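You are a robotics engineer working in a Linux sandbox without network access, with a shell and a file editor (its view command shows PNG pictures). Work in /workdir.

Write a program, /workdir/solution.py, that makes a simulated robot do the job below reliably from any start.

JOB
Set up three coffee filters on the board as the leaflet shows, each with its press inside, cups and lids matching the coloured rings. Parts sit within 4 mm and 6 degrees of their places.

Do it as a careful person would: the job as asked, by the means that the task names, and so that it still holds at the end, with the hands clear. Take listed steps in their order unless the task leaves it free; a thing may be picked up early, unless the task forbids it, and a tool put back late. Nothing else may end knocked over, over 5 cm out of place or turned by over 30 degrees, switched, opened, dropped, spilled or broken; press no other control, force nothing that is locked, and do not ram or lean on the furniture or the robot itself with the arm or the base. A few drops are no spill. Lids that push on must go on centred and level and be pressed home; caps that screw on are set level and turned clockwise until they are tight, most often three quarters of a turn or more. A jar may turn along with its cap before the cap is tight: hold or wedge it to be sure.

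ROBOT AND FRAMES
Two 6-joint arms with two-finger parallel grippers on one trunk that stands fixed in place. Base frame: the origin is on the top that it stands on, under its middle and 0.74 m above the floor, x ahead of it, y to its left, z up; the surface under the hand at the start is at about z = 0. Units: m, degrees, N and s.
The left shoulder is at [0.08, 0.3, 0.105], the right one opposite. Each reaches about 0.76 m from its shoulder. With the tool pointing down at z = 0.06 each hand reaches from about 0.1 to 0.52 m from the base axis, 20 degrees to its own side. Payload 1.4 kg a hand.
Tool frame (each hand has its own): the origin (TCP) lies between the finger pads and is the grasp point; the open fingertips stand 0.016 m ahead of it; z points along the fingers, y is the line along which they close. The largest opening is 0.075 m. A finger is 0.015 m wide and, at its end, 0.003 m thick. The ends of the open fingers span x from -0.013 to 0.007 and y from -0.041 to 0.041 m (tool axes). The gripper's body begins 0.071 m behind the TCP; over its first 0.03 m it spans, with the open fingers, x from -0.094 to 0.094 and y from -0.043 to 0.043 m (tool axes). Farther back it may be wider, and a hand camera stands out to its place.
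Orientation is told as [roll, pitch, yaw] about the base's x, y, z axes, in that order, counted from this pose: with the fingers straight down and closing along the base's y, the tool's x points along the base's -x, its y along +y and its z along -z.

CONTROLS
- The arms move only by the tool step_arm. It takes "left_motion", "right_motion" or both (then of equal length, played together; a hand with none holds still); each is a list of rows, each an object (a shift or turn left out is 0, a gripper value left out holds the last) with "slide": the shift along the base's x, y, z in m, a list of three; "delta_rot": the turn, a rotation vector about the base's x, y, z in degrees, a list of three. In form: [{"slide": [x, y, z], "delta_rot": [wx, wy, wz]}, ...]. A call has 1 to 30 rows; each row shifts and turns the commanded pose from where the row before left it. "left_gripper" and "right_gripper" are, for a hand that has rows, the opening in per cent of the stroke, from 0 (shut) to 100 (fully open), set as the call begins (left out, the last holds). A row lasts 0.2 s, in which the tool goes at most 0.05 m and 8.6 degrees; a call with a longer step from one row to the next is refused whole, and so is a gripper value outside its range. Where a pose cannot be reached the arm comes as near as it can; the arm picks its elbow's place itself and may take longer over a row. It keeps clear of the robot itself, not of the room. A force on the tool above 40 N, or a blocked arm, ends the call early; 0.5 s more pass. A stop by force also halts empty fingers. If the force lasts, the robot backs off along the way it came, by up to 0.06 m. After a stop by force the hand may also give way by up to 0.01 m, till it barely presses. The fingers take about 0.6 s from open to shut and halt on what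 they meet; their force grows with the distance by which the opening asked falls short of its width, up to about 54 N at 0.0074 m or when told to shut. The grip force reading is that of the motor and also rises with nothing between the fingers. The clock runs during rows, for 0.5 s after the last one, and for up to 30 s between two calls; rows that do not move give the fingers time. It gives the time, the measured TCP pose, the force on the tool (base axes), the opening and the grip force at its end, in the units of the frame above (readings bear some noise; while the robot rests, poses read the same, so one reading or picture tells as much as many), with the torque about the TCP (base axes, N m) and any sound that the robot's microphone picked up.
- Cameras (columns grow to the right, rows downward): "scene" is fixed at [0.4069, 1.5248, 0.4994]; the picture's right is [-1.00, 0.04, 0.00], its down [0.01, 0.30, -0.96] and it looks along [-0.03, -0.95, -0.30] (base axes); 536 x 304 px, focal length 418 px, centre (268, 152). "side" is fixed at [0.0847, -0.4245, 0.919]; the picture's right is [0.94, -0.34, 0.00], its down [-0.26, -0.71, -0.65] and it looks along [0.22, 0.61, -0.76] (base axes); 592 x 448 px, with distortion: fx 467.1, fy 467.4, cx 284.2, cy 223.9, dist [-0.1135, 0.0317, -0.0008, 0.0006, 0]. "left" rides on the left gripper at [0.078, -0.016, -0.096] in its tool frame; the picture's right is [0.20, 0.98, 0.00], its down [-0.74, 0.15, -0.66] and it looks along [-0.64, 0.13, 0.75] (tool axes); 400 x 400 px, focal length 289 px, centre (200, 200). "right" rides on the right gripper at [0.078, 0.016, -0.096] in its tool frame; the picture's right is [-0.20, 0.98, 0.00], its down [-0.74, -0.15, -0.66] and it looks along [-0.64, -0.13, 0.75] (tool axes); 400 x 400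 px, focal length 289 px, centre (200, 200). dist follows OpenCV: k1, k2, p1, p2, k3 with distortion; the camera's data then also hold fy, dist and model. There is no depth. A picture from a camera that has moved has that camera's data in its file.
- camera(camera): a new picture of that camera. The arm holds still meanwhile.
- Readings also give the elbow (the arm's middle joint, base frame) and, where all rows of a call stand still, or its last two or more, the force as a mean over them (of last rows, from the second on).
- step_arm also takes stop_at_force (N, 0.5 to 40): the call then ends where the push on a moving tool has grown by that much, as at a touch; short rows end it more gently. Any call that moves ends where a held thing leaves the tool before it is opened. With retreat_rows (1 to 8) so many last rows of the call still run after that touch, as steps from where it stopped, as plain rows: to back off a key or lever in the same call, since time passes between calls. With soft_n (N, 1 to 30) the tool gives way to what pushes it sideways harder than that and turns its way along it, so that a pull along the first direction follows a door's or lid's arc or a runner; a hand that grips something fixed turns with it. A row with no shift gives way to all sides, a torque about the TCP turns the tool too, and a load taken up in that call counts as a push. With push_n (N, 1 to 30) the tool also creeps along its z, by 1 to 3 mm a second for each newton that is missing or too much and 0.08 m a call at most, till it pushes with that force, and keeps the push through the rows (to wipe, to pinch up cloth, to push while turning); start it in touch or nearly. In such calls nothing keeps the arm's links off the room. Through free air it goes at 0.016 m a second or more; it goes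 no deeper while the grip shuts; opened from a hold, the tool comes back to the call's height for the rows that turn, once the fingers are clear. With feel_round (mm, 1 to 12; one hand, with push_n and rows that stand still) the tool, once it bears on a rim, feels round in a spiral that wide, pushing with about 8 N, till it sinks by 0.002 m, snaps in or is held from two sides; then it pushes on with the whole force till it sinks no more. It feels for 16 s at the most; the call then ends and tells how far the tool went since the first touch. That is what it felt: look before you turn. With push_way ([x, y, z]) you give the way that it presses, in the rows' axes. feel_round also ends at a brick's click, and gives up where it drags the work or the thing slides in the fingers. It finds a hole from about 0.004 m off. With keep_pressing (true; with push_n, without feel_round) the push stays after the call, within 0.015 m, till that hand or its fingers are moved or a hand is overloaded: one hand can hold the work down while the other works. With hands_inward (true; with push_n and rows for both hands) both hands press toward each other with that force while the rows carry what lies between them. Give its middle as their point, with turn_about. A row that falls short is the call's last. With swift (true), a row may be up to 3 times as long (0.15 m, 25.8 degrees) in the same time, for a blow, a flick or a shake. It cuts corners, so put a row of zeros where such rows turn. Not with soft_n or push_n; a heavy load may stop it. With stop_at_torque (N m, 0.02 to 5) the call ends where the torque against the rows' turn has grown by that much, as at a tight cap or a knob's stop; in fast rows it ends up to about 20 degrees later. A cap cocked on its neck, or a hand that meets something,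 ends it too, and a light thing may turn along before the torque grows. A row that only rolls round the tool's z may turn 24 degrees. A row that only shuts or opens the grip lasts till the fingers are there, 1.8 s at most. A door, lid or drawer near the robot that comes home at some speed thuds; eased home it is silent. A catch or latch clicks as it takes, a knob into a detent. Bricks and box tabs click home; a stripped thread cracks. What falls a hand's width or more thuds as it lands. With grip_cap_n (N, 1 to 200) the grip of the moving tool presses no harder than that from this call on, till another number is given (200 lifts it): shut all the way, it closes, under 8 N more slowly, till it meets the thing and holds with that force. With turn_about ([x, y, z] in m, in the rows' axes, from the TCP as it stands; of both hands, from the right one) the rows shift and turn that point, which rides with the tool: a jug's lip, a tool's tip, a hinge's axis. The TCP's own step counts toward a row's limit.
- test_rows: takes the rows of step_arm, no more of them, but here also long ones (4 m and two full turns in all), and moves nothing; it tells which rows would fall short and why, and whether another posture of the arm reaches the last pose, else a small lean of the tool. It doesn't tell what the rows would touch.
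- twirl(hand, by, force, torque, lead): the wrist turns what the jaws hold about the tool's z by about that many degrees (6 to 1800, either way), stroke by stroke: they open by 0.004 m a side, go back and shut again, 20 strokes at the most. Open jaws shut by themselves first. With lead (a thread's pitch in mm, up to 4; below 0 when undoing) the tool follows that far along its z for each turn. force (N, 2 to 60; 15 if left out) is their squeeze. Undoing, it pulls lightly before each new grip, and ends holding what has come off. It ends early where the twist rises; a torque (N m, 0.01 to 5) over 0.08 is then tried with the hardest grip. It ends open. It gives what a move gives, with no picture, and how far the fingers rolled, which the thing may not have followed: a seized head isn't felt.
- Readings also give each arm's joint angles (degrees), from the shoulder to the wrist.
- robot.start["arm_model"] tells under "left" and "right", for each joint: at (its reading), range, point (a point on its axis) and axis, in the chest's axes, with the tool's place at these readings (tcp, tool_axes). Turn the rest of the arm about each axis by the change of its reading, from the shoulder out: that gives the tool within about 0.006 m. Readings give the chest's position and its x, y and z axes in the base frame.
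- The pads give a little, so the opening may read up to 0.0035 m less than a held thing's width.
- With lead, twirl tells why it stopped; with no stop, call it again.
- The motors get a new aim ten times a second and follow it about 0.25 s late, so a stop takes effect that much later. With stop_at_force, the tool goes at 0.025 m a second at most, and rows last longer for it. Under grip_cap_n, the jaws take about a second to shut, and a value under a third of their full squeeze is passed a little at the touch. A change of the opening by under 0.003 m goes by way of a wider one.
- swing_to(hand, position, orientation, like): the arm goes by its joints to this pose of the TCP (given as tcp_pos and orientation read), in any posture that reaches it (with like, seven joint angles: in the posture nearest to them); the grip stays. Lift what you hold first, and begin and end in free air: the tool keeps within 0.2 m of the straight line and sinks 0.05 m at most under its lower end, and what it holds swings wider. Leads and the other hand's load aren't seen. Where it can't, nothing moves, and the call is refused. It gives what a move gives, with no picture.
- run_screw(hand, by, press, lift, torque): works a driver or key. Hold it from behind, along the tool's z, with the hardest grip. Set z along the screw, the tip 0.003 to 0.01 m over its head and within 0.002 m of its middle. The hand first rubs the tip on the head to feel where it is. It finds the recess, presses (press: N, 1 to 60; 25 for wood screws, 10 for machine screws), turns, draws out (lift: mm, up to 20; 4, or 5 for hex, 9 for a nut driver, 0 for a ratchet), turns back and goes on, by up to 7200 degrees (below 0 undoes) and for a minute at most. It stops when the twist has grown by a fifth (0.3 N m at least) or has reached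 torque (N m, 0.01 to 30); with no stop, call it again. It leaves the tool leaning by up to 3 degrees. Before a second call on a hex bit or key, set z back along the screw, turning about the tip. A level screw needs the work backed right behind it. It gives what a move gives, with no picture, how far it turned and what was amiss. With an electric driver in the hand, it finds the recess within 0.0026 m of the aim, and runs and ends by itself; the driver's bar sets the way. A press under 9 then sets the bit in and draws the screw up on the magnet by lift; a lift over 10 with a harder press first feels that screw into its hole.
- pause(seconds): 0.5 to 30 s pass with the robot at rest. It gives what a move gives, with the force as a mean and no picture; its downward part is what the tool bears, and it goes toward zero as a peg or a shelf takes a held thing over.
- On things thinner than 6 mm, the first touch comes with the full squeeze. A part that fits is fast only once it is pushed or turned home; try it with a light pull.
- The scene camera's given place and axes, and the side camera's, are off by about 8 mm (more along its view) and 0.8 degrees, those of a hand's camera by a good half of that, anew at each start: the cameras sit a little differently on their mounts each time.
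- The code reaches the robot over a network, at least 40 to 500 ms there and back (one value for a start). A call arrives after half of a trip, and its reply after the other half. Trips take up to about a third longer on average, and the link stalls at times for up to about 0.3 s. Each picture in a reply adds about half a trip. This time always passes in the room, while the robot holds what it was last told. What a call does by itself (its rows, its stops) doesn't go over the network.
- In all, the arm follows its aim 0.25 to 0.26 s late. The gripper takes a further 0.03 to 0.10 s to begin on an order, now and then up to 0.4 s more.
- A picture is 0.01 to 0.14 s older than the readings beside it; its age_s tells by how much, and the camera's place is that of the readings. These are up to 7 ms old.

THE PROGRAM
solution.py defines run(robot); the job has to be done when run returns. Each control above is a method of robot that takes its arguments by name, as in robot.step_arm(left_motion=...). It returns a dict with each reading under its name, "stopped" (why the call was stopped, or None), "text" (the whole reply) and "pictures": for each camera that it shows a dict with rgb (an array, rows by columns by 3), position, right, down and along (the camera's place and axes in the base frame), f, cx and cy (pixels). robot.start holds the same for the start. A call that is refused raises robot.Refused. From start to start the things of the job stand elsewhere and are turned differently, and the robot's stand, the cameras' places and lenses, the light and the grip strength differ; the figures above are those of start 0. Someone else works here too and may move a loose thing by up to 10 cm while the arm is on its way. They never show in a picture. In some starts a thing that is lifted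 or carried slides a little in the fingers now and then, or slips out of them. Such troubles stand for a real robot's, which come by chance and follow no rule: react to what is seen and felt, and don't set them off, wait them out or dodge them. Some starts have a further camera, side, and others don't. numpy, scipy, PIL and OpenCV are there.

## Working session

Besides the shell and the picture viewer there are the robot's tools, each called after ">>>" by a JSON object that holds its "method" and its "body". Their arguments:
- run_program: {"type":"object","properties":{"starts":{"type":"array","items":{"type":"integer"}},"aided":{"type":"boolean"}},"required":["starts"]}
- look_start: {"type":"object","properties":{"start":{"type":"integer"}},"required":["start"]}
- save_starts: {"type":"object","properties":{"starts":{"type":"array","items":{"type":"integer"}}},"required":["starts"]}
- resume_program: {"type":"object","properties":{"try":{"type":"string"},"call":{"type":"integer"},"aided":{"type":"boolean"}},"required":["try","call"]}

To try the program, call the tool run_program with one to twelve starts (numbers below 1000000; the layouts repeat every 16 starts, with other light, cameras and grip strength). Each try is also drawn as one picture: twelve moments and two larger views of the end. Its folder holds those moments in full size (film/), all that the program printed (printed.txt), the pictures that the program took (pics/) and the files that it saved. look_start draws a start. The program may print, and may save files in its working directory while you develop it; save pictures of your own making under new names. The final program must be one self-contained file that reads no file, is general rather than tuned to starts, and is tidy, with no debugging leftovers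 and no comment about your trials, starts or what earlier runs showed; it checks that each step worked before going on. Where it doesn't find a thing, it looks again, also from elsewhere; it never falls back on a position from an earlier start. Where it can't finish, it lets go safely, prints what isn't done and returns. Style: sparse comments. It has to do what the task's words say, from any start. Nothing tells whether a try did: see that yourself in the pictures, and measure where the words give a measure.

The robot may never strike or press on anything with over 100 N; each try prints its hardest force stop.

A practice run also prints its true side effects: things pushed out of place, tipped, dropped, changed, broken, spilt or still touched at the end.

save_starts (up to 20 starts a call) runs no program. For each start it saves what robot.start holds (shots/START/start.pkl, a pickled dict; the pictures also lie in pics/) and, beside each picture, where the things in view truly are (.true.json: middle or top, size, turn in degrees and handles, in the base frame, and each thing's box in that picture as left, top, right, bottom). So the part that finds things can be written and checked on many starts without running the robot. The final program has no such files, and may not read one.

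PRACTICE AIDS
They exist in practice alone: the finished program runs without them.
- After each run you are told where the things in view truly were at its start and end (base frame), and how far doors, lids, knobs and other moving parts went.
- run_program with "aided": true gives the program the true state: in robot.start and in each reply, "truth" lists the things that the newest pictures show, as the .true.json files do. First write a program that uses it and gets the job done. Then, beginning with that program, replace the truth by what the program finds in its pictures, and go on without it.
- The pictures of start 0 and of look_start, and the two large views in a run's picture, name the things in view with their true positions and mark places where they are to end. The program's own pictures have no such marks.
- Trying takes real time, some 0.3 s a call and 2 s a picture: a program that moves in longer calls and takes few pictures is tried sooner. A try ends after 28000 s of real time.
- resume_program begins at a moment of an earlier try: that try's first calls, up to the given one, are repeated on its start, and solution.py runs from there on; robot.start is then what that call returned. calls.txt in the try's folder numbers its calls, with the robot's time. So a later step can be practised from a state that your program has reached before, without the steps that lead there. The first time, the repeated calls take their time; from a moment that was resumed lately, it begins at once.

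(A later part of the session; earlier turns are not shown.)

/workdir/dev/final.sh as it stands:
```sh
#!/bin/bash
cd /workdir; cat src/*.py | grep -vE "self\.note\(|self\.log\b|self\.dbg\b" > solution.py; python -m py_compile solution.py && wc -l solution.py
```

```bash
cd /workdir; dev/final.sh; python dev/lint.py x; sed -n 1,520p solution.py
```

```text
1930 solution.py
lines 1931 >120: 0 max 120
unused def run
unused def __str__
undefined set()
"""Sets up three coffee filters: glasses into the board, then cups, presses and lids.

The hand camera is the measuring tool. Outlines of the round parts are fitted in each
picture, and all fits together give the parts' places and the arm's own errors.
"""
import re

import cv2
import numpy as np
from scipy.linalg import block_diag
from scipy.spatial import ConvexHull
from scipy.spatial.transform import Rotation

MM = 1e-3
DEG = np.pi / 180
EX, EY, UP = np.eye(3)
TOOL_DOWN = np.diag([-1.0, 1.0, -1.0])
CROSS = np.cross(np.eye(3), np.eye(3)[:, None]).reshape(3, 9)
JOINTS = [0, 1, 3, 4, 5, 6]
STROKE = 0.075


def dot(a, b):
    return np.einsum('...i,...i', a, b)


def norm(v):
    return np.sqrt(dot(v, v))


def unit(v):
    return v / (norm(v)[..., None] + 1e-12)


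def skew(v):
    return (np.asarray(v) @ CROSS).reshape(np.shape(v) + (3,))


def rot(v):
    v = np.asarray(v, float)
    angle, K = norm(v)[..., None, None], skew(unit(v))
    return np.eye(3) + np.sin(angle) * K + (1 - np.cos(angle)) * K @ K


def rotvec(R):
    return Rotation.from_matrix(R).as_rotvec()


def apply(R, v):
    return (R @ np.asarray(v)[..., None])[..., 0]


def cross(a, b):
    return apply(skew(a), b)


def within(v, middle, reach):
    return np.clip(v, middle - reach, middle + reach)


def heading(v):
    return np.arctan2(v[..., 1], v[..., 0])


def lean(axis):
    return np.arccos(np.clip(axis[..., 2], -1, 1))


def swing(a, b):
    """The shortest turn that takes direction a to direction b."""
    n = cross(a, b)
    return rot(unit(n) * np.arctan2(norm(n), a @ b))


def tool_axes(yaw, tilt):
    """Jaws closing level, fingers leaning by tilt toward the heading yaw."""
    yaw, tilt = np.broadcast_arrays(yaw, tilt)
    return rot(yaw[..., None] * UP) @ rot(-tilt[..., None] * EY) @ TOOL_DOWN


def read_pose(reply, hand):
    turn = Rotation.from_euler('xyz', reply[hand + '_orientation'], degrees=True)
    return np.array(reply[hand + '_tcp_pos']), turn.as_matrix() @ TOOL_DOWN


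class Chain:
    """Kinematics of one arm, in batches, referred to the posture SQUARE."""
    SQUARE = np.array([0, 0, 90, 90, 90, 0]) * DEG

    def __init__(self, start, hand):
        model, chest = start['arm_model'][hand], np.array(start['chest position'])
        self.limits = np.array(model['range'])[JOINTS] * DEG
        self.at = np.array(model['at'])[JOINTS] * DEG
        self.points = np.array(model['point'])[JOINTS] + chest
        self.axes = unit(np.array(model['axis'])[JOINTS])
        self.tcp, self.R = np.array(model['tcp']) + chest, np.array(model['tool_axes']).T
        self.tcp, _, self.points, axes = self.forward(self.SQUARE)
        self.at, self.axes, self.R = self.SQUARE, axes.round(), TOOL_DOWN
        self.foot = self.points[0] * [1, 1, 0]
        self.points[:, 1] = self.foot[1]
        self.wrist = np.r_[self.points[5, :2], self.points[4, 2]]

    def forward(self, q):
        """Tool place and axes, and each joint's point and axis."""
        q = np.asarray(q)
        R, t = np.broadcast_to(np.eye(3), q.shape[:-1] + (3, 3)), np.zeros(q.shape[:-1] + (3,))
        points, axes = [], []
        for i, (point, axis) in enumerate(zip(self.points, self.axes)):
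            points.append(R @ point + t)
            axes.append(R @ axis)
            R = R @ rot((q[..., i, None] - self.at[i]) * axis)
            t = points[-1] - R @ point
        return R @ self.tcp + t, R @ self.R, np.stack(points, -2), np.stack(axes, -2)

    def inverse(self, p, R):
        """Joint angles, and a margin that shrinks to 0 as the elbow gets too straight to steer."""
        D = R @ self.R.T
        w = p + D @ (self.wrist - self.tcp) - self.foot
        M = rot(-heading(w)[..., None] * UP) @ D
        pitch = np.arctan2(M[..., 0, 2], M[..., 2, 2])
        side = np.arcsin(np.clip(-M[..., 1, 2], -1, 1))
        roll = np.arctan2(M[..., 1, 0], M[..., 1, 1])

        def plane(v):
            return v[..., 2] + 1j * v[..., 0]

        shoulder, elbow, knuckle = self.points[1:4]
        upper, fore = plane(elbow - shoulder), plane(knuckle - elbow)
        goal = (w[..., 2] + 1j * norm(w[..., :2]) - plane(shoulder - self.foot)
                + plane(knuckle - self.wrist) * np.exp(1j * pitch))
        cos = (abs(goal) ** 2 - abs(upper) ** 2 - abs(fore) ** 2) / (2 * abs(upper * fore))
        bend = np.arccos(np.clip(cos, -1, 1))
        d3 = bend - np.angle(fore / upper)
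        d2 = np.angle(goal / (upper + fore * np.exp(1j * d3)))
        q = self.at + np.stack([heading(w) * self.axes[0, 2], d2, d3, pitch - d2 - d3,
                                side * self.axes[4, 0], roll * self.axes[5, 2]], -1)
        return q, (bend - 14 * DEG) / 3.5

    def room(self, q):
        return np.minimum(q - self.limits[:, 0], self.limits[:, 1] - q).min(-1)


class Shape:
    """A part that is round about its upright axis, given as (radius, height) in mm.

    profile runs from the middle of the foot outward and up. marks are further visible
    circles, with a band's width (0: a change of colour); flanks show from the side only. bulk is
    a set of cylinders (radius, bottom, top) that holds the part, and main is the circle by which
    it is found. lying is the lean of its axis, in degrees, when it has toppled over.
    """

    def __init__(self, profile=(), marks=(), flanks=(), bulk=(), main=None, lying=None):
        self.profile, self.flanks = np.reshape(profile, (-1, 2)) * MM, np.reshape(flanks, (-1, 2)) * MM
        self.marks = np.reshape(marks, (-1, 3)) * MM
        self.bulk = np.reshape(bulk, (-1, 3)) * MM
        self.main, self.lying = np.array(main) * MM, lying
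        self.radius, self.height = np.vstack([self.profile, self.marks[:, :2]]).max(0)

    def under(self, tilt):
        """How far the part reaches below its middle when it leans by tilt."""
        r, z = self.profile.T[..., None]
        return (r * np.sin(tilt) + (self.height / 2 - z) * np.cos(tilt)).max(0)

    def outline(self, away, high, scale):
        """Edge points for an eye at (away, 0, high): place, tangent, line width, circle."""
        rows = []

        def add(r, z, a, tangent, width, circle):
            X = np.stack(np.broadcast_arrays(r * np.cos(a), r * np.sin(a), z), -1)
            rows.append(np.c_[X, np.broadcast_to(tangent, X.shape), np.tile([width, circle], (len(X), 1))])

        def around(r):
            n = int(np.clip(2 * np.pi * r * scale / 3.5, 6, 90))
            a = (np.arange(n) + 0.5) * 2 * np.pi / n
            return a, np.c_[-np.sin(a), np.cos(a), 0 * a]

        r, z = self.profile.T
        dr, dz = np.diff(r), np.diff(z)
        swell, base = dz * away, dz * r[:-1] + dr * (high - z[:-1])
        for k in range(len(dr)):
            if k and dr[k - 1] * dz[k] > dz[k - 1] * dr[k]:
                a, t = around(r[k])
                rim = (swell[k] * np.cos(a) > base[k]) != (swell[k - 1] * np.cos(a) > base[k - 1])
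                add(r[k], z[k], a[rim], t[rim], 0, k)
            n = int(np.hypot(dr[k], dz[k] * away / np.hypot(away, high)) * scale / 4)
            if n and swell[k] > abs(base[k]):
                s = (np.arange(n) + 0.5) / n
                for a in np.arccos(base[k] / swell[k]) * np.array([-1, 1]):
                    t = [dr[k] * np.cos(a), dr[k] * np.sin(a), dz[k]]
                    add(r[k] + s * dr[k], z[k] + s * dz[k], a, unit(np.array(t)), 0, 20 + k)
        if rows:
            edges = np.vstack(rows)
            rows = [edges[~self.blocks(edges[:, :3], np.array([away, 0, high]), 2.5 * MM)]]
        for k, (radius, level, width) in enumerate(self.marks):
            a, t = around(radius)
            shown = (np.cos(a) > 0) | (high > level or width > 0)
            add(radius, level, a[shown], t[shown], width, 40 + k)
        for k, (radius, level) in enumerate(self.flanks):
            a, t = around(radius)
            shown = (np.cos(a) > 0) & (abs(high - level) < 0.6 * away)
            add(radius, level, a[shown], t[shown], 0, 50 + k)
        return np.vstack(rows)

    def blocks(self, X, eye, skin=0):
        """Which lines of sight from the points X to the eye pass through the part."""
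        if not len(self.profile):
            return np.zeros(len(X), bool)
        r, z = self.profile[:-1].T
        dr, dz = np.diff(self.profile, axis=0).T
        dz = np.where(abs(dz) < 1e-5, 1e-5, dz)
        d = unit(eye - X)
        r0, r1 = r + (X[:, 2:] - z) * dr / dz, d[:, 2:] * dr / dz
        a = dot(d[:, :2], d[:, :2])[:, None] - r1 ** 2
        b = dot(X[:, :2], d[:, :2])[:, None] - r0 * r1
        square = b * b - a * (dot(X[:, :2], X[:, :2])[:, None] - r0 ** 2)
        t = (-b + np.sqrt(abs(square)) * np.array([-1, 1])[:, None, None]) / (a + 1e-15)
        s = (X[:, 2:] + t * d[:, 2:] - z) / dz
        hit = (square > 0) & (s >= 0) & (s <= 1) & (t > skin) & (t < norm(eye - X)[:, None])
        return hit.any((0, 2))


SHAPES = {
    'ring': Shape(marks=[(36, 31.1, 0), (29.75, 31.1, 0)], main=(36, 31)),
    'glass': Shape([(0, 1), (25.1, 1), (29.6, 74)], [(28.4, 73.7, 2.4), (23.2, 21, 0)], [(22.6, 7.8)],
                   bulk=[(30, 0, 75)], main=(28.4, 73.7), lying=86),
    'cup': Shape([(0, 0), (24, 0), (24, 5.3), (37.6, 5.3), (38.9, 8.5), (28.1, 8.5), (28, 57), (27.4, 57.3),
                  (26.6, 22), (0, 22)], bulk=[(39, 0, 10), (29, 0, 58)], main=(27.6, 57.2), lying=102),
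    'press': Shape([(0, 1.4), (24.2, 1.4), (24.25, 3), (3.4, 3), (3.4, 16.2), (6.5, 16.2), (6.3, 27.4), (0, 27.4)],
                   bulk=[(25, 0, 3), (7, 0, 28)], main=(24.25, 2.5), lying=125),
    'lid': Shape([(0, 0), (23.2, 0), (23.2, 7.2), (29.6, 7.2), (29.55, 8.1), (22, 11.5), (12, 14.2), (7, 15),
                  (6.95, 27.2), (0, 27.2)], bulk=[(30, 0, 10), (20, 0, 15), (8, 0, 28)], main=(29.6, 7.7), lying=140),
}
COLOURS, HUES = ('red', 'gold', 'green'), (22, 85, 200)
BOARD = np.array([0.165, 0.056, 0.031])


class Grasp:
    """How a kind of part is held and seated; lengths in mm.

    point lies in the tool frame and comes within slack of the part's axis at the given level.
    tilts bound the fingers' lean in degrees. seat is the height of the part's foot over the foot
    of what it sits on; it enters that at entry, and is first held a gap above.
    """

    def __init__(self, point, level, slack, width, opening, release, back, tilts, seat=0, entry=0, gap=21):
        self.point, self.tilts = np.array(point) * MM, np.array(tilts) * DEG
        self.level, self.slack, self.width, self.opening, self.release, self.back, self.seat, self.entry, self.gap = (
            np.array([level, slack, width, opening, release, back, seat, entry, gap]) * MM)

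    def target(self, pose):
        return pose[:3] + self.level * pose[3:]

    def tcp(self, pose, R):
        return self.target(pose) - apply(R, self.point)

    def depth(self, base):
        return self.entry - self.seat if base else 0

    def hover(self, base):
        return self.depth(base) + self.gap

    def away(self, R):
        """The shift back along the fingers that takes them clear of the part."""
        return R[..., 2] / np.minimum(R[..., 2:, 2], -0.55) * self.back


GRASPS = {
    'glass': Grasp((-2, 0, 0), 58, 2.2, 57, 75, 72, 50, (-5, 45), 19, 31, 34),
    'cup': Grasp((-2, 0, 0), 44, 2.2, 56, 75, 72, 48, (-5, 45), 69.2, 75, 32),
    'press': Grasp((-1, 0, 6), 25, 1.4, 12, 36, 22, 42, (5, 33), 22, 58),
    'lid': Grasp((-1, 0, 6), 28.5, 1.4, 14, 36, 32, 36, (-5, 33), 52, 58),
}
TOPPLED = {
    'glass': Grasp((-2, 0, 0), 45, 2.2, 56, 75, 75, 50, (-52, 52)),
    'cup': Grasp((-2, 0, 0), 36, 2.2, 56, 75, 75, 50, (-52, 52)),
    'press': Grasp((-1, 0, 5), 2.2, 1.6, 48, 70, 70, 42, (-44, 44)),
    'lid': Grasp((-1, 0, 5), 7.6, 1.6, 58, 75, 75, 42, (-44, 44)),
}
UPTURNED_CUP = Grasp((0, 0, 12.5), 1.5, 1.2, 47, 70, 70, 36, (-8, 8))
BASES = {'glass': 'ring', 'cup': 'glass', 'press': 'cup', 'lid': 'cup'}


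def grasp_for(kind, axis):
    if kind == 'cup' and lean(axis) > 160 * DEG:
        return UPTURNED_CUP
    return (TOPPLED if lean(axis) > 62 * DEG else GRASPS)[kind]


# Sections of a finger from its tip back: tool z, tool x of its far edge, thickness.
FINGER = np.array([(15.2, -5, 2.5), (-12, -29, 7.5), (-25, -41, 12.7), (-62, -62, 29)]) * MM
FINGER_EDGE = 6.5 * MM
# Its outline for the hand camera, with y counted from the pad.
FINGER_OUTLINE = np.array([(-41, 1.76, -25.1), (-21.6, 0.2, -4.1), (-5.1, 0, 14.9), (5.75, 0, 15),
                           (6.5, 2.54, 15.15), (6.5, 7.45, -12), (6.7, 12.66, -25.1)]) * MM
PALM = np.array([(-0.094, 0.002), (-0.08, 0.08), (-0.12, -0.067)])


def corners(spans):
    return np.stack(np.meshgrid(*spans), -1).reshape(-1, 3)


def hand_hulls(width):
    """The fingers and the palm as convex bodies in the tool frame."""
    bodies = [corners(PALM)]
    for side in (-1, 1):
        for piece in (FINGER[:2], FINGER[1:]):
            bodies.append([(x, side * (width / 2 + y), z) for z, far, thick in piece
                           for x in (FINGER_EDGE, far) for y in (0, thick)])
    return [ConvexHull(body).equations for body in bodies]


def hull_blocks(planes, X, eye, margin):
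    near = planes[:, :3] @ eye + planes[:, 3] - margin
    far = X @ planes[:, :3].T + planes[:, 3] - margin
    t = near / (near - far + 1e-15)
    enter = np.where(near > 0, np.where(far > 0, 2, t), 0).max(1)
    leave = np.where((near <= 0) & (far > 0), t, 1).min(1)
    return enter < leave


def finger_outline(width):
    points, tangents = [], []
    for side in (-1, 1):
        line = (FINGER_OUTLINE + EY * width / 2) * [1, side, 1]
        for a, b, n in zip(line, line[1:], (7, 8, 6, 3, 12, 8)):
            points.append(a + np.linspace(0.18, 0.82, n)[:, None] * (b - a))
            tangents += [unit(b - a)] * n
    return np.vstack(points), np.array(tangents)


class Picture:
    """One picture of a hand camera; eye and axes are the camera's estimated pose."""

    def __init__(self, data):
        self.f, self.centre = data['f'], np.array([data['cx'], data['cy']]) - 0.5
        rgb = np.asarray(data['rgb'], np.float32)
        self.size = np.array(rgb.shape[1::-1])
        gain = np.clip(200 / np.percentile(rgb.max(2), 85), 0.8, 2.0)
        self.rgb = cv2.GaussianBlur(rgb * np.float32(gain), (0, 0), 0.6)
        energy, _ = grain(self.rgb, 1.0, 1)
        self.floor = 6 + 3 * float(np.percentile(energy, 40))
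        self.fine = grain(self.rgb, 0.8, self.floor)[1]
        self.coarse = grain(self.rgb, 1.6, self.floor)[1]
        high, low = self.rgb.max(2), self.rgb.min(2)
        self.table = np.median(self.rgb[(high >= 0.7 * np.percentile(high, 85)) & (low >= 0.55 * high)], 0)
        self.eye, self.axes = np.zeros(3), np.eye(3)

    def project(self, X):
        Y = (X - self.eye) @ self.axes
        return Y[..., :2] / np.maximum(Y[..., 2:], 0.01) * self.f + self.centre, Y

    def inside(self, X, border=4):
        uv, Y = self.project(X)
        return (Y[..., 2] > 0.03) & ((uv > border) & (uv < self.size - 1 - border)).all(-1)

    def sample(self, uv, image=None):
        maps = uv.reshape(-1, *uv.shape[-2:]).astype(np.float32)
        values = cv2.remap(self.rgb if image is None else image, maps, None,
                           cv2.INTER_CUBIC if image is None else cv2.INTER_LINEAR,
                           borderMode=cv2.BORDER_REPLICATE)
        return values.reshape(*uv.shape[:-1], -1)

    def colours(self, uv):
        """Hue from -60 to 300 degrees, saturation and brightness; the table counts as white."""
        rgb = np.maximum(self.sample(uv), 1) / self.table
        hue, saturation, value = cv2.cvtColor(np.float32(rgb)[None], cv2.COLOR_RGB2HSV)[0].T
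        return (hue + 60) % 360 - 60, saturation, value

    def geometry(self, X, tangent):
        """Pixels, edge normals, and how each pixel moves with its point."""
        uv, Y = self.project(X)
        depth = np.maximum(Y[:, 2], 0.01)[:, None, None]
        flow = (self.axes.T[:2] - Y[:, :2, None] / depth * self.axes[:, 2]) * self.f / depth
        return uv, unit(apply(flow, tangent))[:, ::-1] * [1, -1], flow

    def agreement(self, uv, normal, field):
        """From 1 where an edge runs as expected to -1 where one runs across."""
        twice = np.c_[normal[:, 0] ** 2 - normal[:, 1] ** 2, 2 * normal[:, 0] * normal[:, 1]]
        return dot(self.sample(uv, field), twice)

    def edges(self, uv, normal, widths, reach):
        """Offset along each normal to the likeliest edge or band, and its weight."""
        offsets = np.arange(-reach - 1, reach + 1.01, 0.5)
        half = np.where(widths > 0, np.maximum(widths / 2, 1.0), 0)[:, None]

        def slope(shift):
            points = uv[:, None] + normal[:, None] * (offsets + shift)[..., None]
            return self.sample(points + normal[:, None] / 2) - self.sample(points - normal[:, None] / 2)

        strength = np.sqrt(np.maximum(dot(slope(half), slope(-half)) * np.where(half > 0, -1, 1), 0))
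        before, here, after = strength[:, :-2], strength[:, 1:-1], strength[:, 2:]
        peak = (here >= after) & (here > before)
        best = np.argmax(peak * np.sqrt(here) * np.exp(-0.5 * (offsets[1:-1] / reach) ** 2), 1)
        a, b, c, found = (v[np.arange(len(uv)), best] for v in (before, here, after, peak))
        offset = offsets[1:-1][best] + found * 0.25 * (a - c) / np.minimum(a - 2 * b + c, -1e-6)
        along = sum(self.agreement(uv + normal * (offset[:, None] + s), normal, self.fine) for s in (half, -half)) / 2
        return offset, found * np.clip(along / 0.6, 0, 1) * np.clip(b / np.sqrt(self.floor) - 0.7, 0, 1)


def grain(rgb, blur, floor):
    """Edge energy, and edge direction as a doubled angle that fades below the floor."""
    gx, gy = cv2.Sobel(rgb, -1, 1, 0) / 8, cv2.Sobel(rgb, -1, 0, 1) / 8
    xx, xy, yy = (cv2.GaussianBlur(dot(a, b), (0, 0), blur) for a, b in ((gx, gx), (gx, gy), (gy, gy)))
    return xx + yy, np.dstack([xx - yy, 2 * xy]) / (xx + yy + np.float32(floor))[..., None]


def axis_of(pose):
    """A part's pose is the middle of its foot and the direction of its axis."""
    return unit(pose[3:])


def upright(foot):
    return np.r_[foot, UP]


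def doubt(aside, high, tilt):
    """The covariance of a pose, from mm and degrees."""
    return np.diag([aside * MM, aside * MM, high * MM] + [tilt * DEG] * 3) ** 2


def frame_of(pose, toward=EX):
    z = axis_of(pose)
    y = unit(cross(z, toward + 1e-9))
    return np.array([cross(y, z), y, z]).T


class Outline:
    """The edge points of a part that a picture should show."""

    def __init__(self, pic, shape, pose, hidden):
        sight = pic.eye - pose[:3]
        R = frame_of(pose, sight)
        self.scale = pic.f / norm(sight - R[:, 2] * shape.height / 2)
        rows = shape.outline(sight @ R[:, 0], sight @ R[:, 2], self.scale)
        X = pose[:3] + rows[:, :3] @ R.T
        seen = pic.inside(X)
        if seen.any():
            seen[seen] = ~hidden(X[seen])
        self.share, rows = seen.mean(), rows[seen]
        self.X, self.tangent = X[seen], rows[:, 3:6] @ R.T
        self.uv, self.normal, flow = pic.geometry(self.X, self.tangent)
        arm = self.X - pose[:3]
        turn = -skew(arm) @ skew(R[:, 2])
        self.flow = np.concatenate([flow, flow @ turn], 2)
        self.jacobian = (self.normal[:, None] @ self.flow)[:, 0]
        radial = unit(arm - np.outer(arm @ R[:, 2], R[:, 2]))
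        self.swell = np.c_[dot(self.jacobian[:, :3], radial), self.jacobian[:, :3] @ R[:, 2]]
        self.widths, self.circle = rows[:, 6] * abs(self.swell[:, 0]), rows[:, 7]


def search(pic, uv, normal, flow, spread):
    """The change of pose, within what is plausible, that lays an outline best on edges."""
    root = np.linalg.cholesky(spread)
    _, size, ways = np.linalg.svd((normal[:, None] @ flow)[:, 0] @ root, full_matrices=False)
    size, pitch = size / np.sqrt(len(uv)) + 1e-9, 0.9
    while np.prod(2 * (3.2 * size // pitch) + 1) > 12000:
        pitch *= 1.15
    ticks = [np.arange(-(3.2 * s // pitch), 3.2 * s // pitch + 1) * pitch / s for s in size]
    grid = np.stack(np.meshgrid(*ticks), -1).reshape(-1, len(size))
    grid = grid[norm(grid) < 3.8]
    steps = grid @ ways @ root.T
    some = slice(None, None, len(uv) // 70 + 1)
    moved = uv[some] + np.tensordot(steps, flow[some], (1, 2))
    score = pic.agreement(moved, normal[some], pic.coarse).mean(1)
    return steps[np.argmax(score - 0.006 * dot(grid, grid))]


def settle(jacobian, offset, weight, known, error, tolerance):
    """Robust least squares against a prior; gives the step and the final weights."""
    step = np.zeros(len(known))
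    for _ in range(4):
        w = weight / (1 + ((offset - jacobian @ step) / tolerance) ** 2) ** 2 / 0.5 ** 2
        step = np.linalg.solve(jacobian.T * w @ jacobian + known, jacobian.T @ (w * offset) - known @ error)
    return step, w


def whitened(information, pull):
    """Rows and values of unit-noise measurements that hold the same information."""
    size, ways = np.linalg.eigh(information)
    ways, size = ways[:, size > 1e-3], np.sqrt(size[size > 1e-3])
    return ways.T * size[:, None], ways.T @ pull / size


class Fit:
    """A part's pose as one picture shows it, starting from a guess with its covariance."""

    def __init__(self, pic, shape, guess, spread, hidden):
        self.pose, self.quality, self.support = guess.copy(), 0.0, 0.0
        line = Outline(pic, shape, guess, hidden)
        self.share = line.share
        if len(line.uv) < 12:
            return
        self.pose += search(pic, line.uv, line.normal, line.flow, spread)
        known = np.linalg.inv(spread)
        for reach in (3.5, 2.5, 2.0, 1.5):
            line = Outline(pic, shape, self.pose, hidden)
            if len(line.uv) < 12:
                return
            tolerance = 0.8 + 0.3 * MM * line.scale
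            offset, weight = pic.edges(line.uv, line.normal, line.widths, reach)
            step, w = settle(line.jacobian, offset, weight, known, self.pose - guess, tolerance * reach / 1.5)
            self.pose += step
        offset = offset - line.jacobian @ step
        good = weight * (abs(offset) < tolerance)
        self.uv, self.share, self.quality, self.support = line.uv, line.share, good.mean(), good.sum()

        # Each circle may be a little off in radius and height, and the whole in place.
        blur = np.hypot(0.15 * MM, 0.2 / line.scale)
        own = line.circle[:, None] == np.unique(line.circle)
        slack = np.c_[(own[:, :, None] * line.swell[:, None]).reshape(len(own), -1) * blur,
                      line.jacobian * np.repeat([blur, 0.3 * DEG], 3)]
        A = np.c_[line.jacobian, slack]
        H, b = A.T * w @ A, A.T @ (w * offset)
        K = np.linalg.solve(H[6:, 6:] + np.eye(len(H) - 6), H[6:, :6])
        self.rows, self.values = whitened(H[:6, :6] - H[:6, 6:] @ K, b[:6] - K.T @ b[6:])
        self.place, self.axis = (self.pose[:3] - pic.eye) @ pic.axes, axis_of(self.pose) @ pic.axes

    def sound(self, least=0.6):
        return self.quality > least and self.support > 25
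```

```bash
cd /workdir; sed -n 520,970p solution.py
```

```text
    def pose_in(self, pic):
        return np.r_[pic.eye + pic.axes @ self.place, pic.axes @ self.axis]


class Thing:
    def __init__(self, kind, colour, at):
        self.kind, self.colour, self.shape = kind, colour, SHAPES[kind]
        self.slot = slice(at, at + 6)
        self.found, self.fallen, self.base, self.grasp = False, False, None, GRASPS.get(kind)
        self.hits = self.misses = 0

    def __str__(self):
        return f'{self.colour} {self.kind}' if self.colour else self.kind

    def lost(self):
        return self.fallen and not self.base and self.misses > 1

    def toppled(self):
        return self.grasp is not GRASPS[self.kind]

    def root(self):
        return self.base.root() if self.base else self


def standing(aside):
    return doubt(aside, 0.15, 0.1)


class World:
    """A Kalman filter over the arm's errors, the camera's mount and the things' poses."""
    OFFSET, STAND, MOUNT, SAG, PLAY, REST = (slice(i, i + 6) for i in range(0, 36, 6))
    PRIOR = np.r_[[2 * DEG] * 6, [2 * MM] * 3, [0.7 * DEG] * 3, [4 * MM] * 3, [0.35 * DEG] * 3,
                  np.array([0.01, 0.7, 0.7, 2, 2, 2]) * DEG, [0.1 * DEG] * 6, [0.6 * MM] * 3, [0.12 * DEG] * 3]

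    def __init__(self, chain, hand):
        self.chain = chain
        side = 1 if hand == 'left' else -1
        along, right = unit(np.array([-0.643, side * 0.133, 0.754])), np.array([side * 0.2025, 0.979, 0])
        down = unit(cross(along, right))
        self.lens = np.array([0.0782, -side * 0.0162, -0.0964])
        self.lens_axes = np.array([cross(down, along), down, along]).T
        self.things = [Thing(kind, colour if kind in ('ring', 'cup', 'lid') else None, 36 + 18 * i + 6 * k)
                       for i, kind in enumerate(SHAPES) for k, colour in enumerate(COLOURS)]
        self.x = np.r_[0 * self.PRIOR, np.tile(upright(np.zeros(3)), len(self.things))]
        self.P = block_diag(np.diag(self.PRIOR ** 2), *[standing(20)] * len(self.things))
        self.q, self.way, self.mount_known = np.zeros(6), np.zeros(6), False

    def pose(self, thing):
        return np.r_[self.x[thing.slot][:3], axis_of(self.x[thing.slot])]

    def place(self, thing):
        return self.pose(thing)[:3]

    def axis(self, thing):
        return self.pose(thing)[3:]

    def of_kind(self, kind):
        return [t for t in self.things if t.kind == kind]

    def stacked(self, ring, kind):
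        return next((t for t in self.of_kind(kind) if t.root() is ring), None)

    def put(self, thing, pose, spread):
        """Forgets what was known of a thing and gives it a new pose."""
        s = thing.slot
        self.P[s] = self.P[:, s] = 0
        self.x[s], thing.found, thing.misses = pose, True, 0
        self.loosen(thing, spread)

    def loosen(self, thing, spread):
        self.P[thing.slot, thing.slot] += spread

    def moments(self, q):
        """The weight that each joint carries, roughly, in kg m."""
        p, _, points, axes = self.chain.forward(q)
        masses = ((0.8, points[..., 2, :], 2), (1.2, points[..., 3, :], 3), (1.0, (p + 2 * points[..., 5, :]) / 3, 6))
        return sum(m * dot(axes, cross(c[..., None, :] - points, -UP)) * (np.arange(6) < n) for m, c, n in masses)

    def bend(self, q, way):
        return self.x[self.OFFSET] + self.x[self.SAG] * self.moments(q) + self.x[self.PLAY] * way

    def tool(self, q, way=0):
        """Where the tool and the joints truly are at the joint readings q."""
        p, R, points, axes = self.chain.forward(q + self.bend(q, way))
        foot, stand, rest = self.chain.foot, self.x[self.STAND], self.x[self.REST]
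        B = rot(stand[3:])
        p, points = ((v - foot) @ B.T + foot + stand[:3] + rest[:3] for v in (p, points))
        return p, rot(rest[3:]) @ B @ R, points, axes @ B.T

    def joints(self, p, R, way=0):
        """The joint readings that truly put the tool at a pose, and their room to the limits."""
        foot, stand, rest = self.chain.foot, self.x[self.STAND], self.x[self.REST]
        B = rot(stand[3:])
        q, stretch = self.chain.inverse((p - foot - stand[:3] - rest[:3]) @ B + foot, (rot(rest[3:]) @ B).T @ R)
        q = q - self.bend(q, way)
        return q, np.minimum(self.chain.room(q), stretch)

    def mount(self):
        mount = self.x[self.MOUNT]
        return self.lens + mount[:3], rot(mount[3:]) @ self.lens_axes

    def advance(self, q, way):
        """What the model doesn't explain fades and arises anew as the arm moves."""
        keep = 0.96 * np.exp(-norm(q - self.q) / (30 * DEG))
        s, self.q, self.way = self.REST, q, way
        self.x[s] *= keep
        self.P[s] *= keep
        self.P[:, s] *= keep
        self.P[s, s] += np.diag(self.PRIOR[s] ** 2) * (1 - keep ** 2)

    def aim(self, pic):
        """Sets the picture's pose, and gives its derivative (shift, turn) by the state."""
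        p, R, points, axes = self.tool(self.q, self.way)
        lens, lens_axes = self.mount()
        pic.eye, pic.axes = p + R @ lens, R @ lens_axes

        def about(point):
            return np.block([[np.eye(3), -skew(pic.eye - point)], [np.zeros((3, 3)), np.eye(3)]])

        J = np.zeros((6, len(self.x)))
        J[:, self.OFFSET] = joints = np.c_[cross(axes, pic.eye - points), axes].T
        J[:, self.SAG], J[:, self.PLAY] = joints * self.moments(self.q), joints * self.way
        J[:, self.STAND], J[:, self.REST], J[:, self.MOUNT] = about(self.chain.foot), about(p), block_diag(R, R)
        return J

    def apparent(self, pic, thing, pose):
        """How the pose at which a thing appears in the picture depends on the state."""
        J = self.aim(pic)
        H = np.r_[-J[:3] + skew(pose[:3] - pic.eye) @ J[3:], skew(axis_of(pose)) @ J[3:]]
        if thing:
            H[:, thing.slot] = np.eye(6)
        return H

    def spread(self, pic, thing):
        H = self.apparent(pic, thing, self.pose(thing))
        return H @ self.P @ H.T

    def update(self, measure, gate=np.inf):
        """measure() gives rows and misfits of unit noise; it is linearised twice."""
        before = self.x.copy()
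        for _ in range(2):
            H, misfit = measure()
            misfit = misfit + H @ (self.x - before)
            S = H @ self.P @ H.T + np.eye(len(H))
            if misfit @ np.linalg.solve(S, misfit) > gate:
                self.x = before
                return False
            gain = np.linalg.solve(S, H @ self.P).T
            self.x = before + gain @ misfit
        self.P = self.P - gain @ S @ gain.T
        self.P = (self.P + self.P.T) / 2
        return True

    def absorb(self, pic, thing, fit, gate=30):
        def measure():
            H = self.apparent(pic, thing, self.pose(thing))
            return fit.rows @ H, fit.values + fit.rows @ (fit.pose_in(pic) - self.pose(thing))

        taken = self.update(measure, gate)
        self.aim(pic)
        return taken

    def find_fingers(self, pic, width):
        """Measures the camera's mount by the outline of the open fingers."""
        X, tangent = finger_outline(width)
        s, before = self.MOUNT, self.x.copy()
        spread = self.P[s, s] + np.diag([0.3 * MM] * 3 + [0.05 * DEG] * 3) ** 2
        for reach in (0, 4, 3, 2, 1.5, 1.5):
            pic.eye, pic.axes = self.mount()
            uv, normal, flow = pic.geometry(X, tangent)
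            flow = np.concatenate([-flow, flow @ skew(X - pic.eye)], 2)
            if not reach:
                self.x[s] += search(pic, uv, normal, flow, spread)
                continue
            J = (normal[:, None] @ flow)[:, 0]
            offset, weight = pic.edges(uv, normal, np.zeros(len(uv)), reach)
            step, w = settle(J, offset, weight, np.linalg.inv(spread), (self.x - before)[s], reach)
            self.x[s] += step
        offset, found, self.x = offset - J @ step, self.x[s].copy(), before
        if np.mean(weight * (abs(offset) < 1.2)) > 0.7:
            rows, values = whitened(J.T * w @ J / 4, J.T @ (w * offset) / 4)
            H = np.zeros((len(rows), len(self.x)))
            H[:, s] = rows
            self.mount_known = self.update(lambda: (H, values + rows @ (found - self.x[s])), 40)


def circles(pic, shape, blocked):
    """Places on the table where the picture shows the main circle of a shape."""
    (radius, level), pitch, half = shape.main, 1.6 * MM, 270
    along = pic.axes[:, 2]
    middle = pic.eye + unit(along * [1, 1, 0]) * min(0.3, (pic.eye[2] - level) * np.tan(lean(-along)))
    origin = np.r_[middle[:2] - half * pitch, level]
    K = np.array([[pic.f, 0, pic.centre[0]], [0, pic.f, pic.centre[1]], [0, 0, 1]])
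    warp = K @ pic.axes.T @ np.c_[EX * pitch, EY * pitch, origin - pic.eye]
    flat, free = (cv2.warpPerspective(image, warp, (2 * half, 2 * half), flags=cv2.INTER_LINEAR | cv2.WARP_INVERSE_MAP)
                  for image in (pic.rgb, np.float32(~blocked)))
    field = grain(flat, 1.0, pic.floor)[1] * cv2.erode(free, np.ones((5, 5)))[..., None]
    n = int(radius / pitch) + 3
    x, y = np.meshgrid(np.arange(-n, n + 1), np.arange(-n, n + 1))
    band, angle = np.exp(-0.5 * ((np.hypot(x, y) - radius / pitch) / 0.8) ** 2), 2 * np.arctan2(y, x)
    kernel = np.dstack([band * np.cos(angle), band * np.sin(angle)]) / band.sum()
    score = np.pad(cv2.matchTemplate(field, np.float32(kernel), cv2.TM_CCORR), n)
    rows, cols = np.nonzero((score >= cv2.dilate(score, np.ones((9, 9)))) & (score > 0.4))
    order = np.argsort(-score[rows, cols])[:14]
    return [np.r_[origin[:2] + pitch * np.array([cols[i], rows[i]]), 0] for i in order]


def vague(place, eye, share, tilt):
    """The covariance of a first guess, whose distance is unsure by a share."""
    return doubt(2, 2, tilt) + block_diag(share ** 2 * np.outer(place - eye, place - eye), np.zeros((3, 3)))


def tint(pic, shape, pose, hidden, radius, level):
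    """Hue, saturation and brightness round a circle of a part."""
    a = np.linspace(0, 2 * np.pi, 32, endpoint=False)
    R, ring = frame_of(pose), np.c_[radius * np.cos(a), radius * np.sin(a), np.full(32, level)] * MM
    X = pose[:3] + ring @ R.T
    own = shape.blocks(ring, (pic.eye - pose[:3]) @ R, 2.5 * MM) & (shape is not SHAPES['glass'])
    X = X[pic.inside(X) & ~own & ~hidden(X)]
    if len(X) < 4:
        return None
    hue, saturation, value = pic.colours(pic.project(X)[0])
    rich = saturation >= np.median(saturation)
    return np.median(hue[rich]), np.median(saturation[rich]), np.median(value)


# Two circles (radius, height) on each kind, and the saturation and brightness that it has there.
SKINS = {
    'ring': (((32.8, 31), 0.2, 1, 0.65, 9), ((43, 31), 0.25, 0.7, 0, 0.9)),
    'glass': (((14, 22), 0, 0.3, 0.85, 9), ((26, 40), 0, 0.5, 0.5, 9)),
    'cup': (((34, 9), 0.5, 1, 0.3, 9), ((12, 58), 0, 1, 0, 0.75)),
    'press': (((16, 3), 0, 0.36, 0.8, 9), ((3, 28.2), 0, 0.36, 0.7, 9)),
    'lid': (((20, 12.5), 0.4, 1, 0.38, 9), ((3, 28.2), 0, 0.33, 0, 1.1)),
}
SURE = {'ring': 0.8, 'glass': 0.68, 'cup': 0.85, 'press': 0.85, 'lid': 0.9}


def identify(pic, kind, pose, hidden):
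    """The colour of what has been fitted: '' if it has none, None if it isn't of that kind."""
    for circle, dull, vivid, dark, bright in SKINS[kind][::-1]:
        skin = tint(pic, SHAPES[kind], pose, hidden, *circle)
        if skin is None or not (dull <= skin[1] <= vivid and dark <= skin[2] <= bright):
            return None
    hue, saturation, _ = skin
    if kind in ('glass', 'press'):
        return '' if kind == 'glass' or saturation < 0.05 or hue > 180 else None
    return (*COLOURS, None)[np.searchsorted(HUES, hue)]


class Sight:
    """Keeps the world up to date from pictures."""

    def __init__(self, world):
        self.world, self.held, self.grip = world, None, None
        self.pic, self.hulls, self.seen = None, [], {}

    def board(self):
        """The middle of the board's foot and its axes; y points away from the robot."""
        rings = [self.world.place(t) for t in self.world.of_kind('ring') if t.found]
        if len(rings) < 3:
            return None
        middle = np.mean(rings, 0)
        along = unit(max((a - b for a in rings for b in rings), key=norm) * [1, 1, 0])
        along *= np.sign(cross(UP, along) @ (middle - self.world.chain.foot))
        return middle, np.array([along, cross(UP, along), UP]).T

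    def hand_blocks(self, pic, X, hulls):
        lens, lens_axes = self.world.mount()
        local = (X - pic.eye) @ pic.axes @ lens_axes.T + lens
        return np.any([hull_blocks(planes, local, lens, 1.0 * MM) for planes in hulls], 0)

    def hand_mask(self, hulls):
        pic = self.pic
        uv = np.stack(np.meshgrid(*(np.arange(2, n, 4) for n in pic.size)), -1)
        rays = np.dstack([(uv - pic.centre) / pic.f, np.ones(uv.shape[:2])]).reshape(-1, 3)
        return self.hand_blocks(pic, pic.eye + rays @ pic.axes.T, hulls).reshape(uv.shape[:2]).repeat(4, 0).repeat(4, 1)

    def hider(self, skip=None):
        """A test for points that the hand, the board or another thing hides in the present picture."""
        pic, hulls = self.pic, self.hulls

        def hidden(X):
            eye, out = pic.eye, self.hand_blocks(pic, X, hulls)
            toward = unit(X.mean(0) - eye)
            for thing in self.world.things:
                pose = self.world.pose(thing)
                if thing.found and thing is not skip and norm(cross(pose[:3] + 0.03 * UP - eye, toward)) < 0.1:
                    R = frame_of(pose)
                    out |= thing.shape.blocks((X - pose[:3]) @ R, (eye - pose[:3]) @ R)
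            board = self.board()
            if board and not (skip and skip.kind == 'ring'):
                planes = np.c_[np.r_[np.eye(3), -np.eye(3)], -np.r_[BOARD, BOARD]]
                out |= hull_blocks(planes, (X - board[0]) @ board[1], (eye - board[0]) @ board[1], 0)
            return out
        return hidden

    def take(self, data, q, way, width):
        self.pic, self.hulls, self.seen = Picture(data), hand_hulls(width), {}
        if width > STROKE - 4 * MM and not self.world.mount_known:
            self.world.find_fingers(self.pic, width)
        self.world.advance(q, way)
        self.world.aim(self.pic)

    def fit(self, thing):
        spread = self.world.spread(self.pic, thing) + doubt(1.2, 0.5, 0.3)
        return Fit(self.pic, thing.shape, self.world.pose(thing), spread, self.hider(thing))

    def track(self):
        """Measures every known thing in view, and counts a miss for each that is gone."""
        world, pic = self.world, self.pic
        covered = [t.base for t in world.things if t.kind == 'cup']
        ahead = [t for t in world.things if t.found and not t.lost() and t is not self.held and t not in covered
                 and pic.inside(world.place(t) + t.shape.main[1] * UP, -60) and norm(world.place(t) - pic.eye) < 0.7]
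        doubtful = {}
        for thing in sorted(ahead, key=lambda t: (t.colour is None, norm(world.place(t) - pic.eye))):
            fit = self.fit(thing)
            faint = thing.kind == 'glass' and lean(world.axis(thing)) > 60 * DEG
            if fit.sound(0.4 if faint else 0.6) and (thing.kind != 'glass' or fit.share > 0.5):
                (self.seen if world.absorb(pic, thing, fit) else doubtful)[thing] = fit
            elif fit.share > 0.7 and fit.quality < (0.6 if thing.hits < 4 and not faint else 0.3):
                thing.misses += 1
        for thing, fit in doubtful.items():
            if (fit.quality > 0.7 and fit.share > 0.68) if thing.kind == 'glass' else fit.quality > 0.8:
                world.loosen(thing, doubt(3, 1, 1.5) if thing.base or thing.fallen else doubt(3, 0, 0))
                if world.absorb(pic, thing, fit):
                    self.seen[thing] = fit
        for thing in list(self.seen):
            thing.hits, thing.misses = thing.hits + 1, 0
            if not thing.base and any(t.kind == thing.kind and t is not thing and t.found and t.hits >= thing.hits
                                      and norm(world.place(t) - world.place(thing)) < 0.02 for t in self.seen):
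                thing.found = False
                del self.seen[thing]
        if self.held:
            world.x[self.held.slot] = self.carried_pose()

    def sightings(self, kinds):
        """Unexplained parts on the table in the picture, the best first."""
        pic, hidden, blocked, found = self.pic, self.hider(), self.hand_mask(self.hulls), []
        for kind in kinds:
            for place in circles(pic, SHAPES[kind], blocked):
                if not self.plausible(place):
                    continue
                fit = Fit(pic, SHAPES[kind], upright(place), vague(place, pic.eye, 0.02, 3), hidden)
                if fit.sound() and fit.share > 0.65 and fit.quality > SURE[kind]:
                    colour = identify(pic, kind, fit.pose, hidden)
                    if colour is not None:
                        found.append((kind, colour or None, place, fit))
        return sorted(found, key=lambda f: (f[0] == 'press', -f[3].quality * f[3].support ** 0.3))

    def plausible(self, place):
        """Parts stand within reach, off the leaflet and apart from what is known."""
        return (self.workspace(place) and norm(place - self.pic.eye) < 0.75
                and all(norm((place - self.world.place(t))[:2]) > (0.045 if t in self.seen else 0.025)
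                        for t in self.world.things if t.found and not t.misses))

    def workspace(self, X):
        board, reach = self.board(), norm((X - self.world.chain.foot)[..., :2])
        inside = (reach < 0.82) & (reach > 0.05) & (norm(X[..., :2]) > 0.06)
        return inside & ((X - board[0]) @ board[1][:, 1] < 0.16) if board else inside

    def discover(self, kinds):
        """Gives each unexplained part in view to the thing that it most likely is."""
        world = self.world
        for kind, colour, place, fit in self.sightings(kinds):
            place = fit.pose_in(self.pic)[:3]
            place = (place - (place - self.pic.eye) * place[2] / (place - self.pic.eye)[2]) * [1, 1, 0]
            open_slots = [t for t in world.of_kind(kind) if t.colour == colour and t not in self.seen
                          and t is not self.held and t.base is None and not t.fallen and (not t.found or t.misses)]
            if not open_slots or not self.plausible(place):
                continue
            thing = min(open_slots, key=lambda t: norm(world.place(t) - place) if t.found else 0.12)
            before, old = (world.x.copy(), world.P.copy(), thing.found, thing.misses), world.place(thing)
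            world.put(thing, upright(place), standing(100))
            if world.absorb(self.pic, thing, fit, 20):
                thing.hits, self.seen[thing] = 1, fit
                for rider in world.things:
                    if rider.base and rider.root() is thing:
                        world.put(rider, upright(world.place(rider) + world.place(thing) - old), doubt(20, 1, 0.2))
            else:
                world.x, world.P, thing.found, thing.misses = before
                world.aim(self.pic)

    def seize(self, part, q, way):
        """From now on the part rides with the camera; the jaws have centred it."""
        world = self.world
        p, R = world.tool(q, way)[:2]
        lens, lens_axes = world.mount()
        pose = world.pose(part)
        foot = (pose[:3] - p) @ R
        foot[1] *= 0.3
        self.held, self.grip, part.base = part, ((foot - lens) @ lens_axes, axis_of(pose) @ R @ lens_axes), None

    def in_tool(self):
        """The held part's foot and axis in the tool frame."""
        lens, lens_axes = self.world.mount()
        return lens + lens_axes @ self.grip[0], lens_axes @ self.grip[1]

    def bearing(self, most):
        """Where the held part meets its seat and what is then up, in the frame of a tool whose lean is limited."""
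        (foot, axis), shape = self.in_tool(), self.held.shape
        tilt = np.arctan2(-axis[0], -axis[2])
        excess = tilt - within(tilt, 0, most)
        if not excess:
            return foot, axis
        up = rot(-excess * EY) @ axis
        return foot + axis * shape.height / 2 - up * shape.under(abs(excess)), up

    def carried_pose(self):
        return np.r_[self.pic.eye + self.pic.axes @ self.grip[0], self.pic.axes @ self.grip[1]]

    def watch_grip(self):
        """Measures how the held part sits; it may have slid along the pads or turned between them."""
        pic, part = self.pic, self.held
        guess, R = self.carried_pose(), pic.axes @ self.world.mount()[1].T
        pivot, hidden = self.pinch(), self.hider(part)

        def attempt(angle, shift, slip, twist):
            turned = rot(angle * R[:, 1])
            lever, axis = turned @ (guess[:3] - pivot - shift * axis_of(guess)), turned @ axis_of(guess)
            turn = np.r_[cross(R[:, 1], lever), cross(R[:, 1], axis)]
            ways = np.array([np.r_[R[:, 0], 0, 0, 0] * slip, np.r_[R[:, 2], 0, 0, 0] * slip, turn * twist])
            return Fit(pic, part.shape, np.r_[pivot + lever, axis], ways.T @ ways + doubt(0.7, 0.7, 0.7), hidden)

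        fit = attempt(0, 0, 0.7 * MM, 1 * DEG)
        for enough, shifts in ((0.72 if part.kind == 'glass' else 0.85, [0]), (0.65, [-20, -10, 10, 20])):
            if fit.share > 0.5 and fit.quality < enough:
                fits = [attempt(a * DEG, shift * MM, 4 * MM, 4 * DEG) for a in range(-48, 49, 8) for shift in shifts]
                other = max(fits, key=lambda f: f.quality * min(f.share, 0.7))
                fit = other if other.sound() and other.quality > fit.quality + 0.05 else fit
        if fit.sound():
            self.grip, self.seen[part] = (fit.place, fit.axis), fit
        self.world.x[part.slot] = self.carried_pose()

    def pinch(self):
        """Where the pads hold the part."""
        lens, lens_axes = self.world.mount()
        return self.pic.eye + self.pic.axes @ ((self.held.grasp.point - lens) @ lens_axes)

    def let_go(self, foot, base):
        part, self.held = self.held, None
        self.world.put(part, upright(foot), doubt(1.2, 1.2, 1.5) if base else standing(3))
        part.base, part.grasp, part.fallen = base, GRASPS[part.kind], False
        while base and base.base:
            self.world.loosen(base, doubt(0.5, 0, 0))
            base = base.base


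TILTS, TURNS = np.arange(-10, 65, 2) * DEG, np.arange(-100, 101, 5) * DEG
TURN_COSTS = (TURNS / (45 * DEG)) ** 2
```

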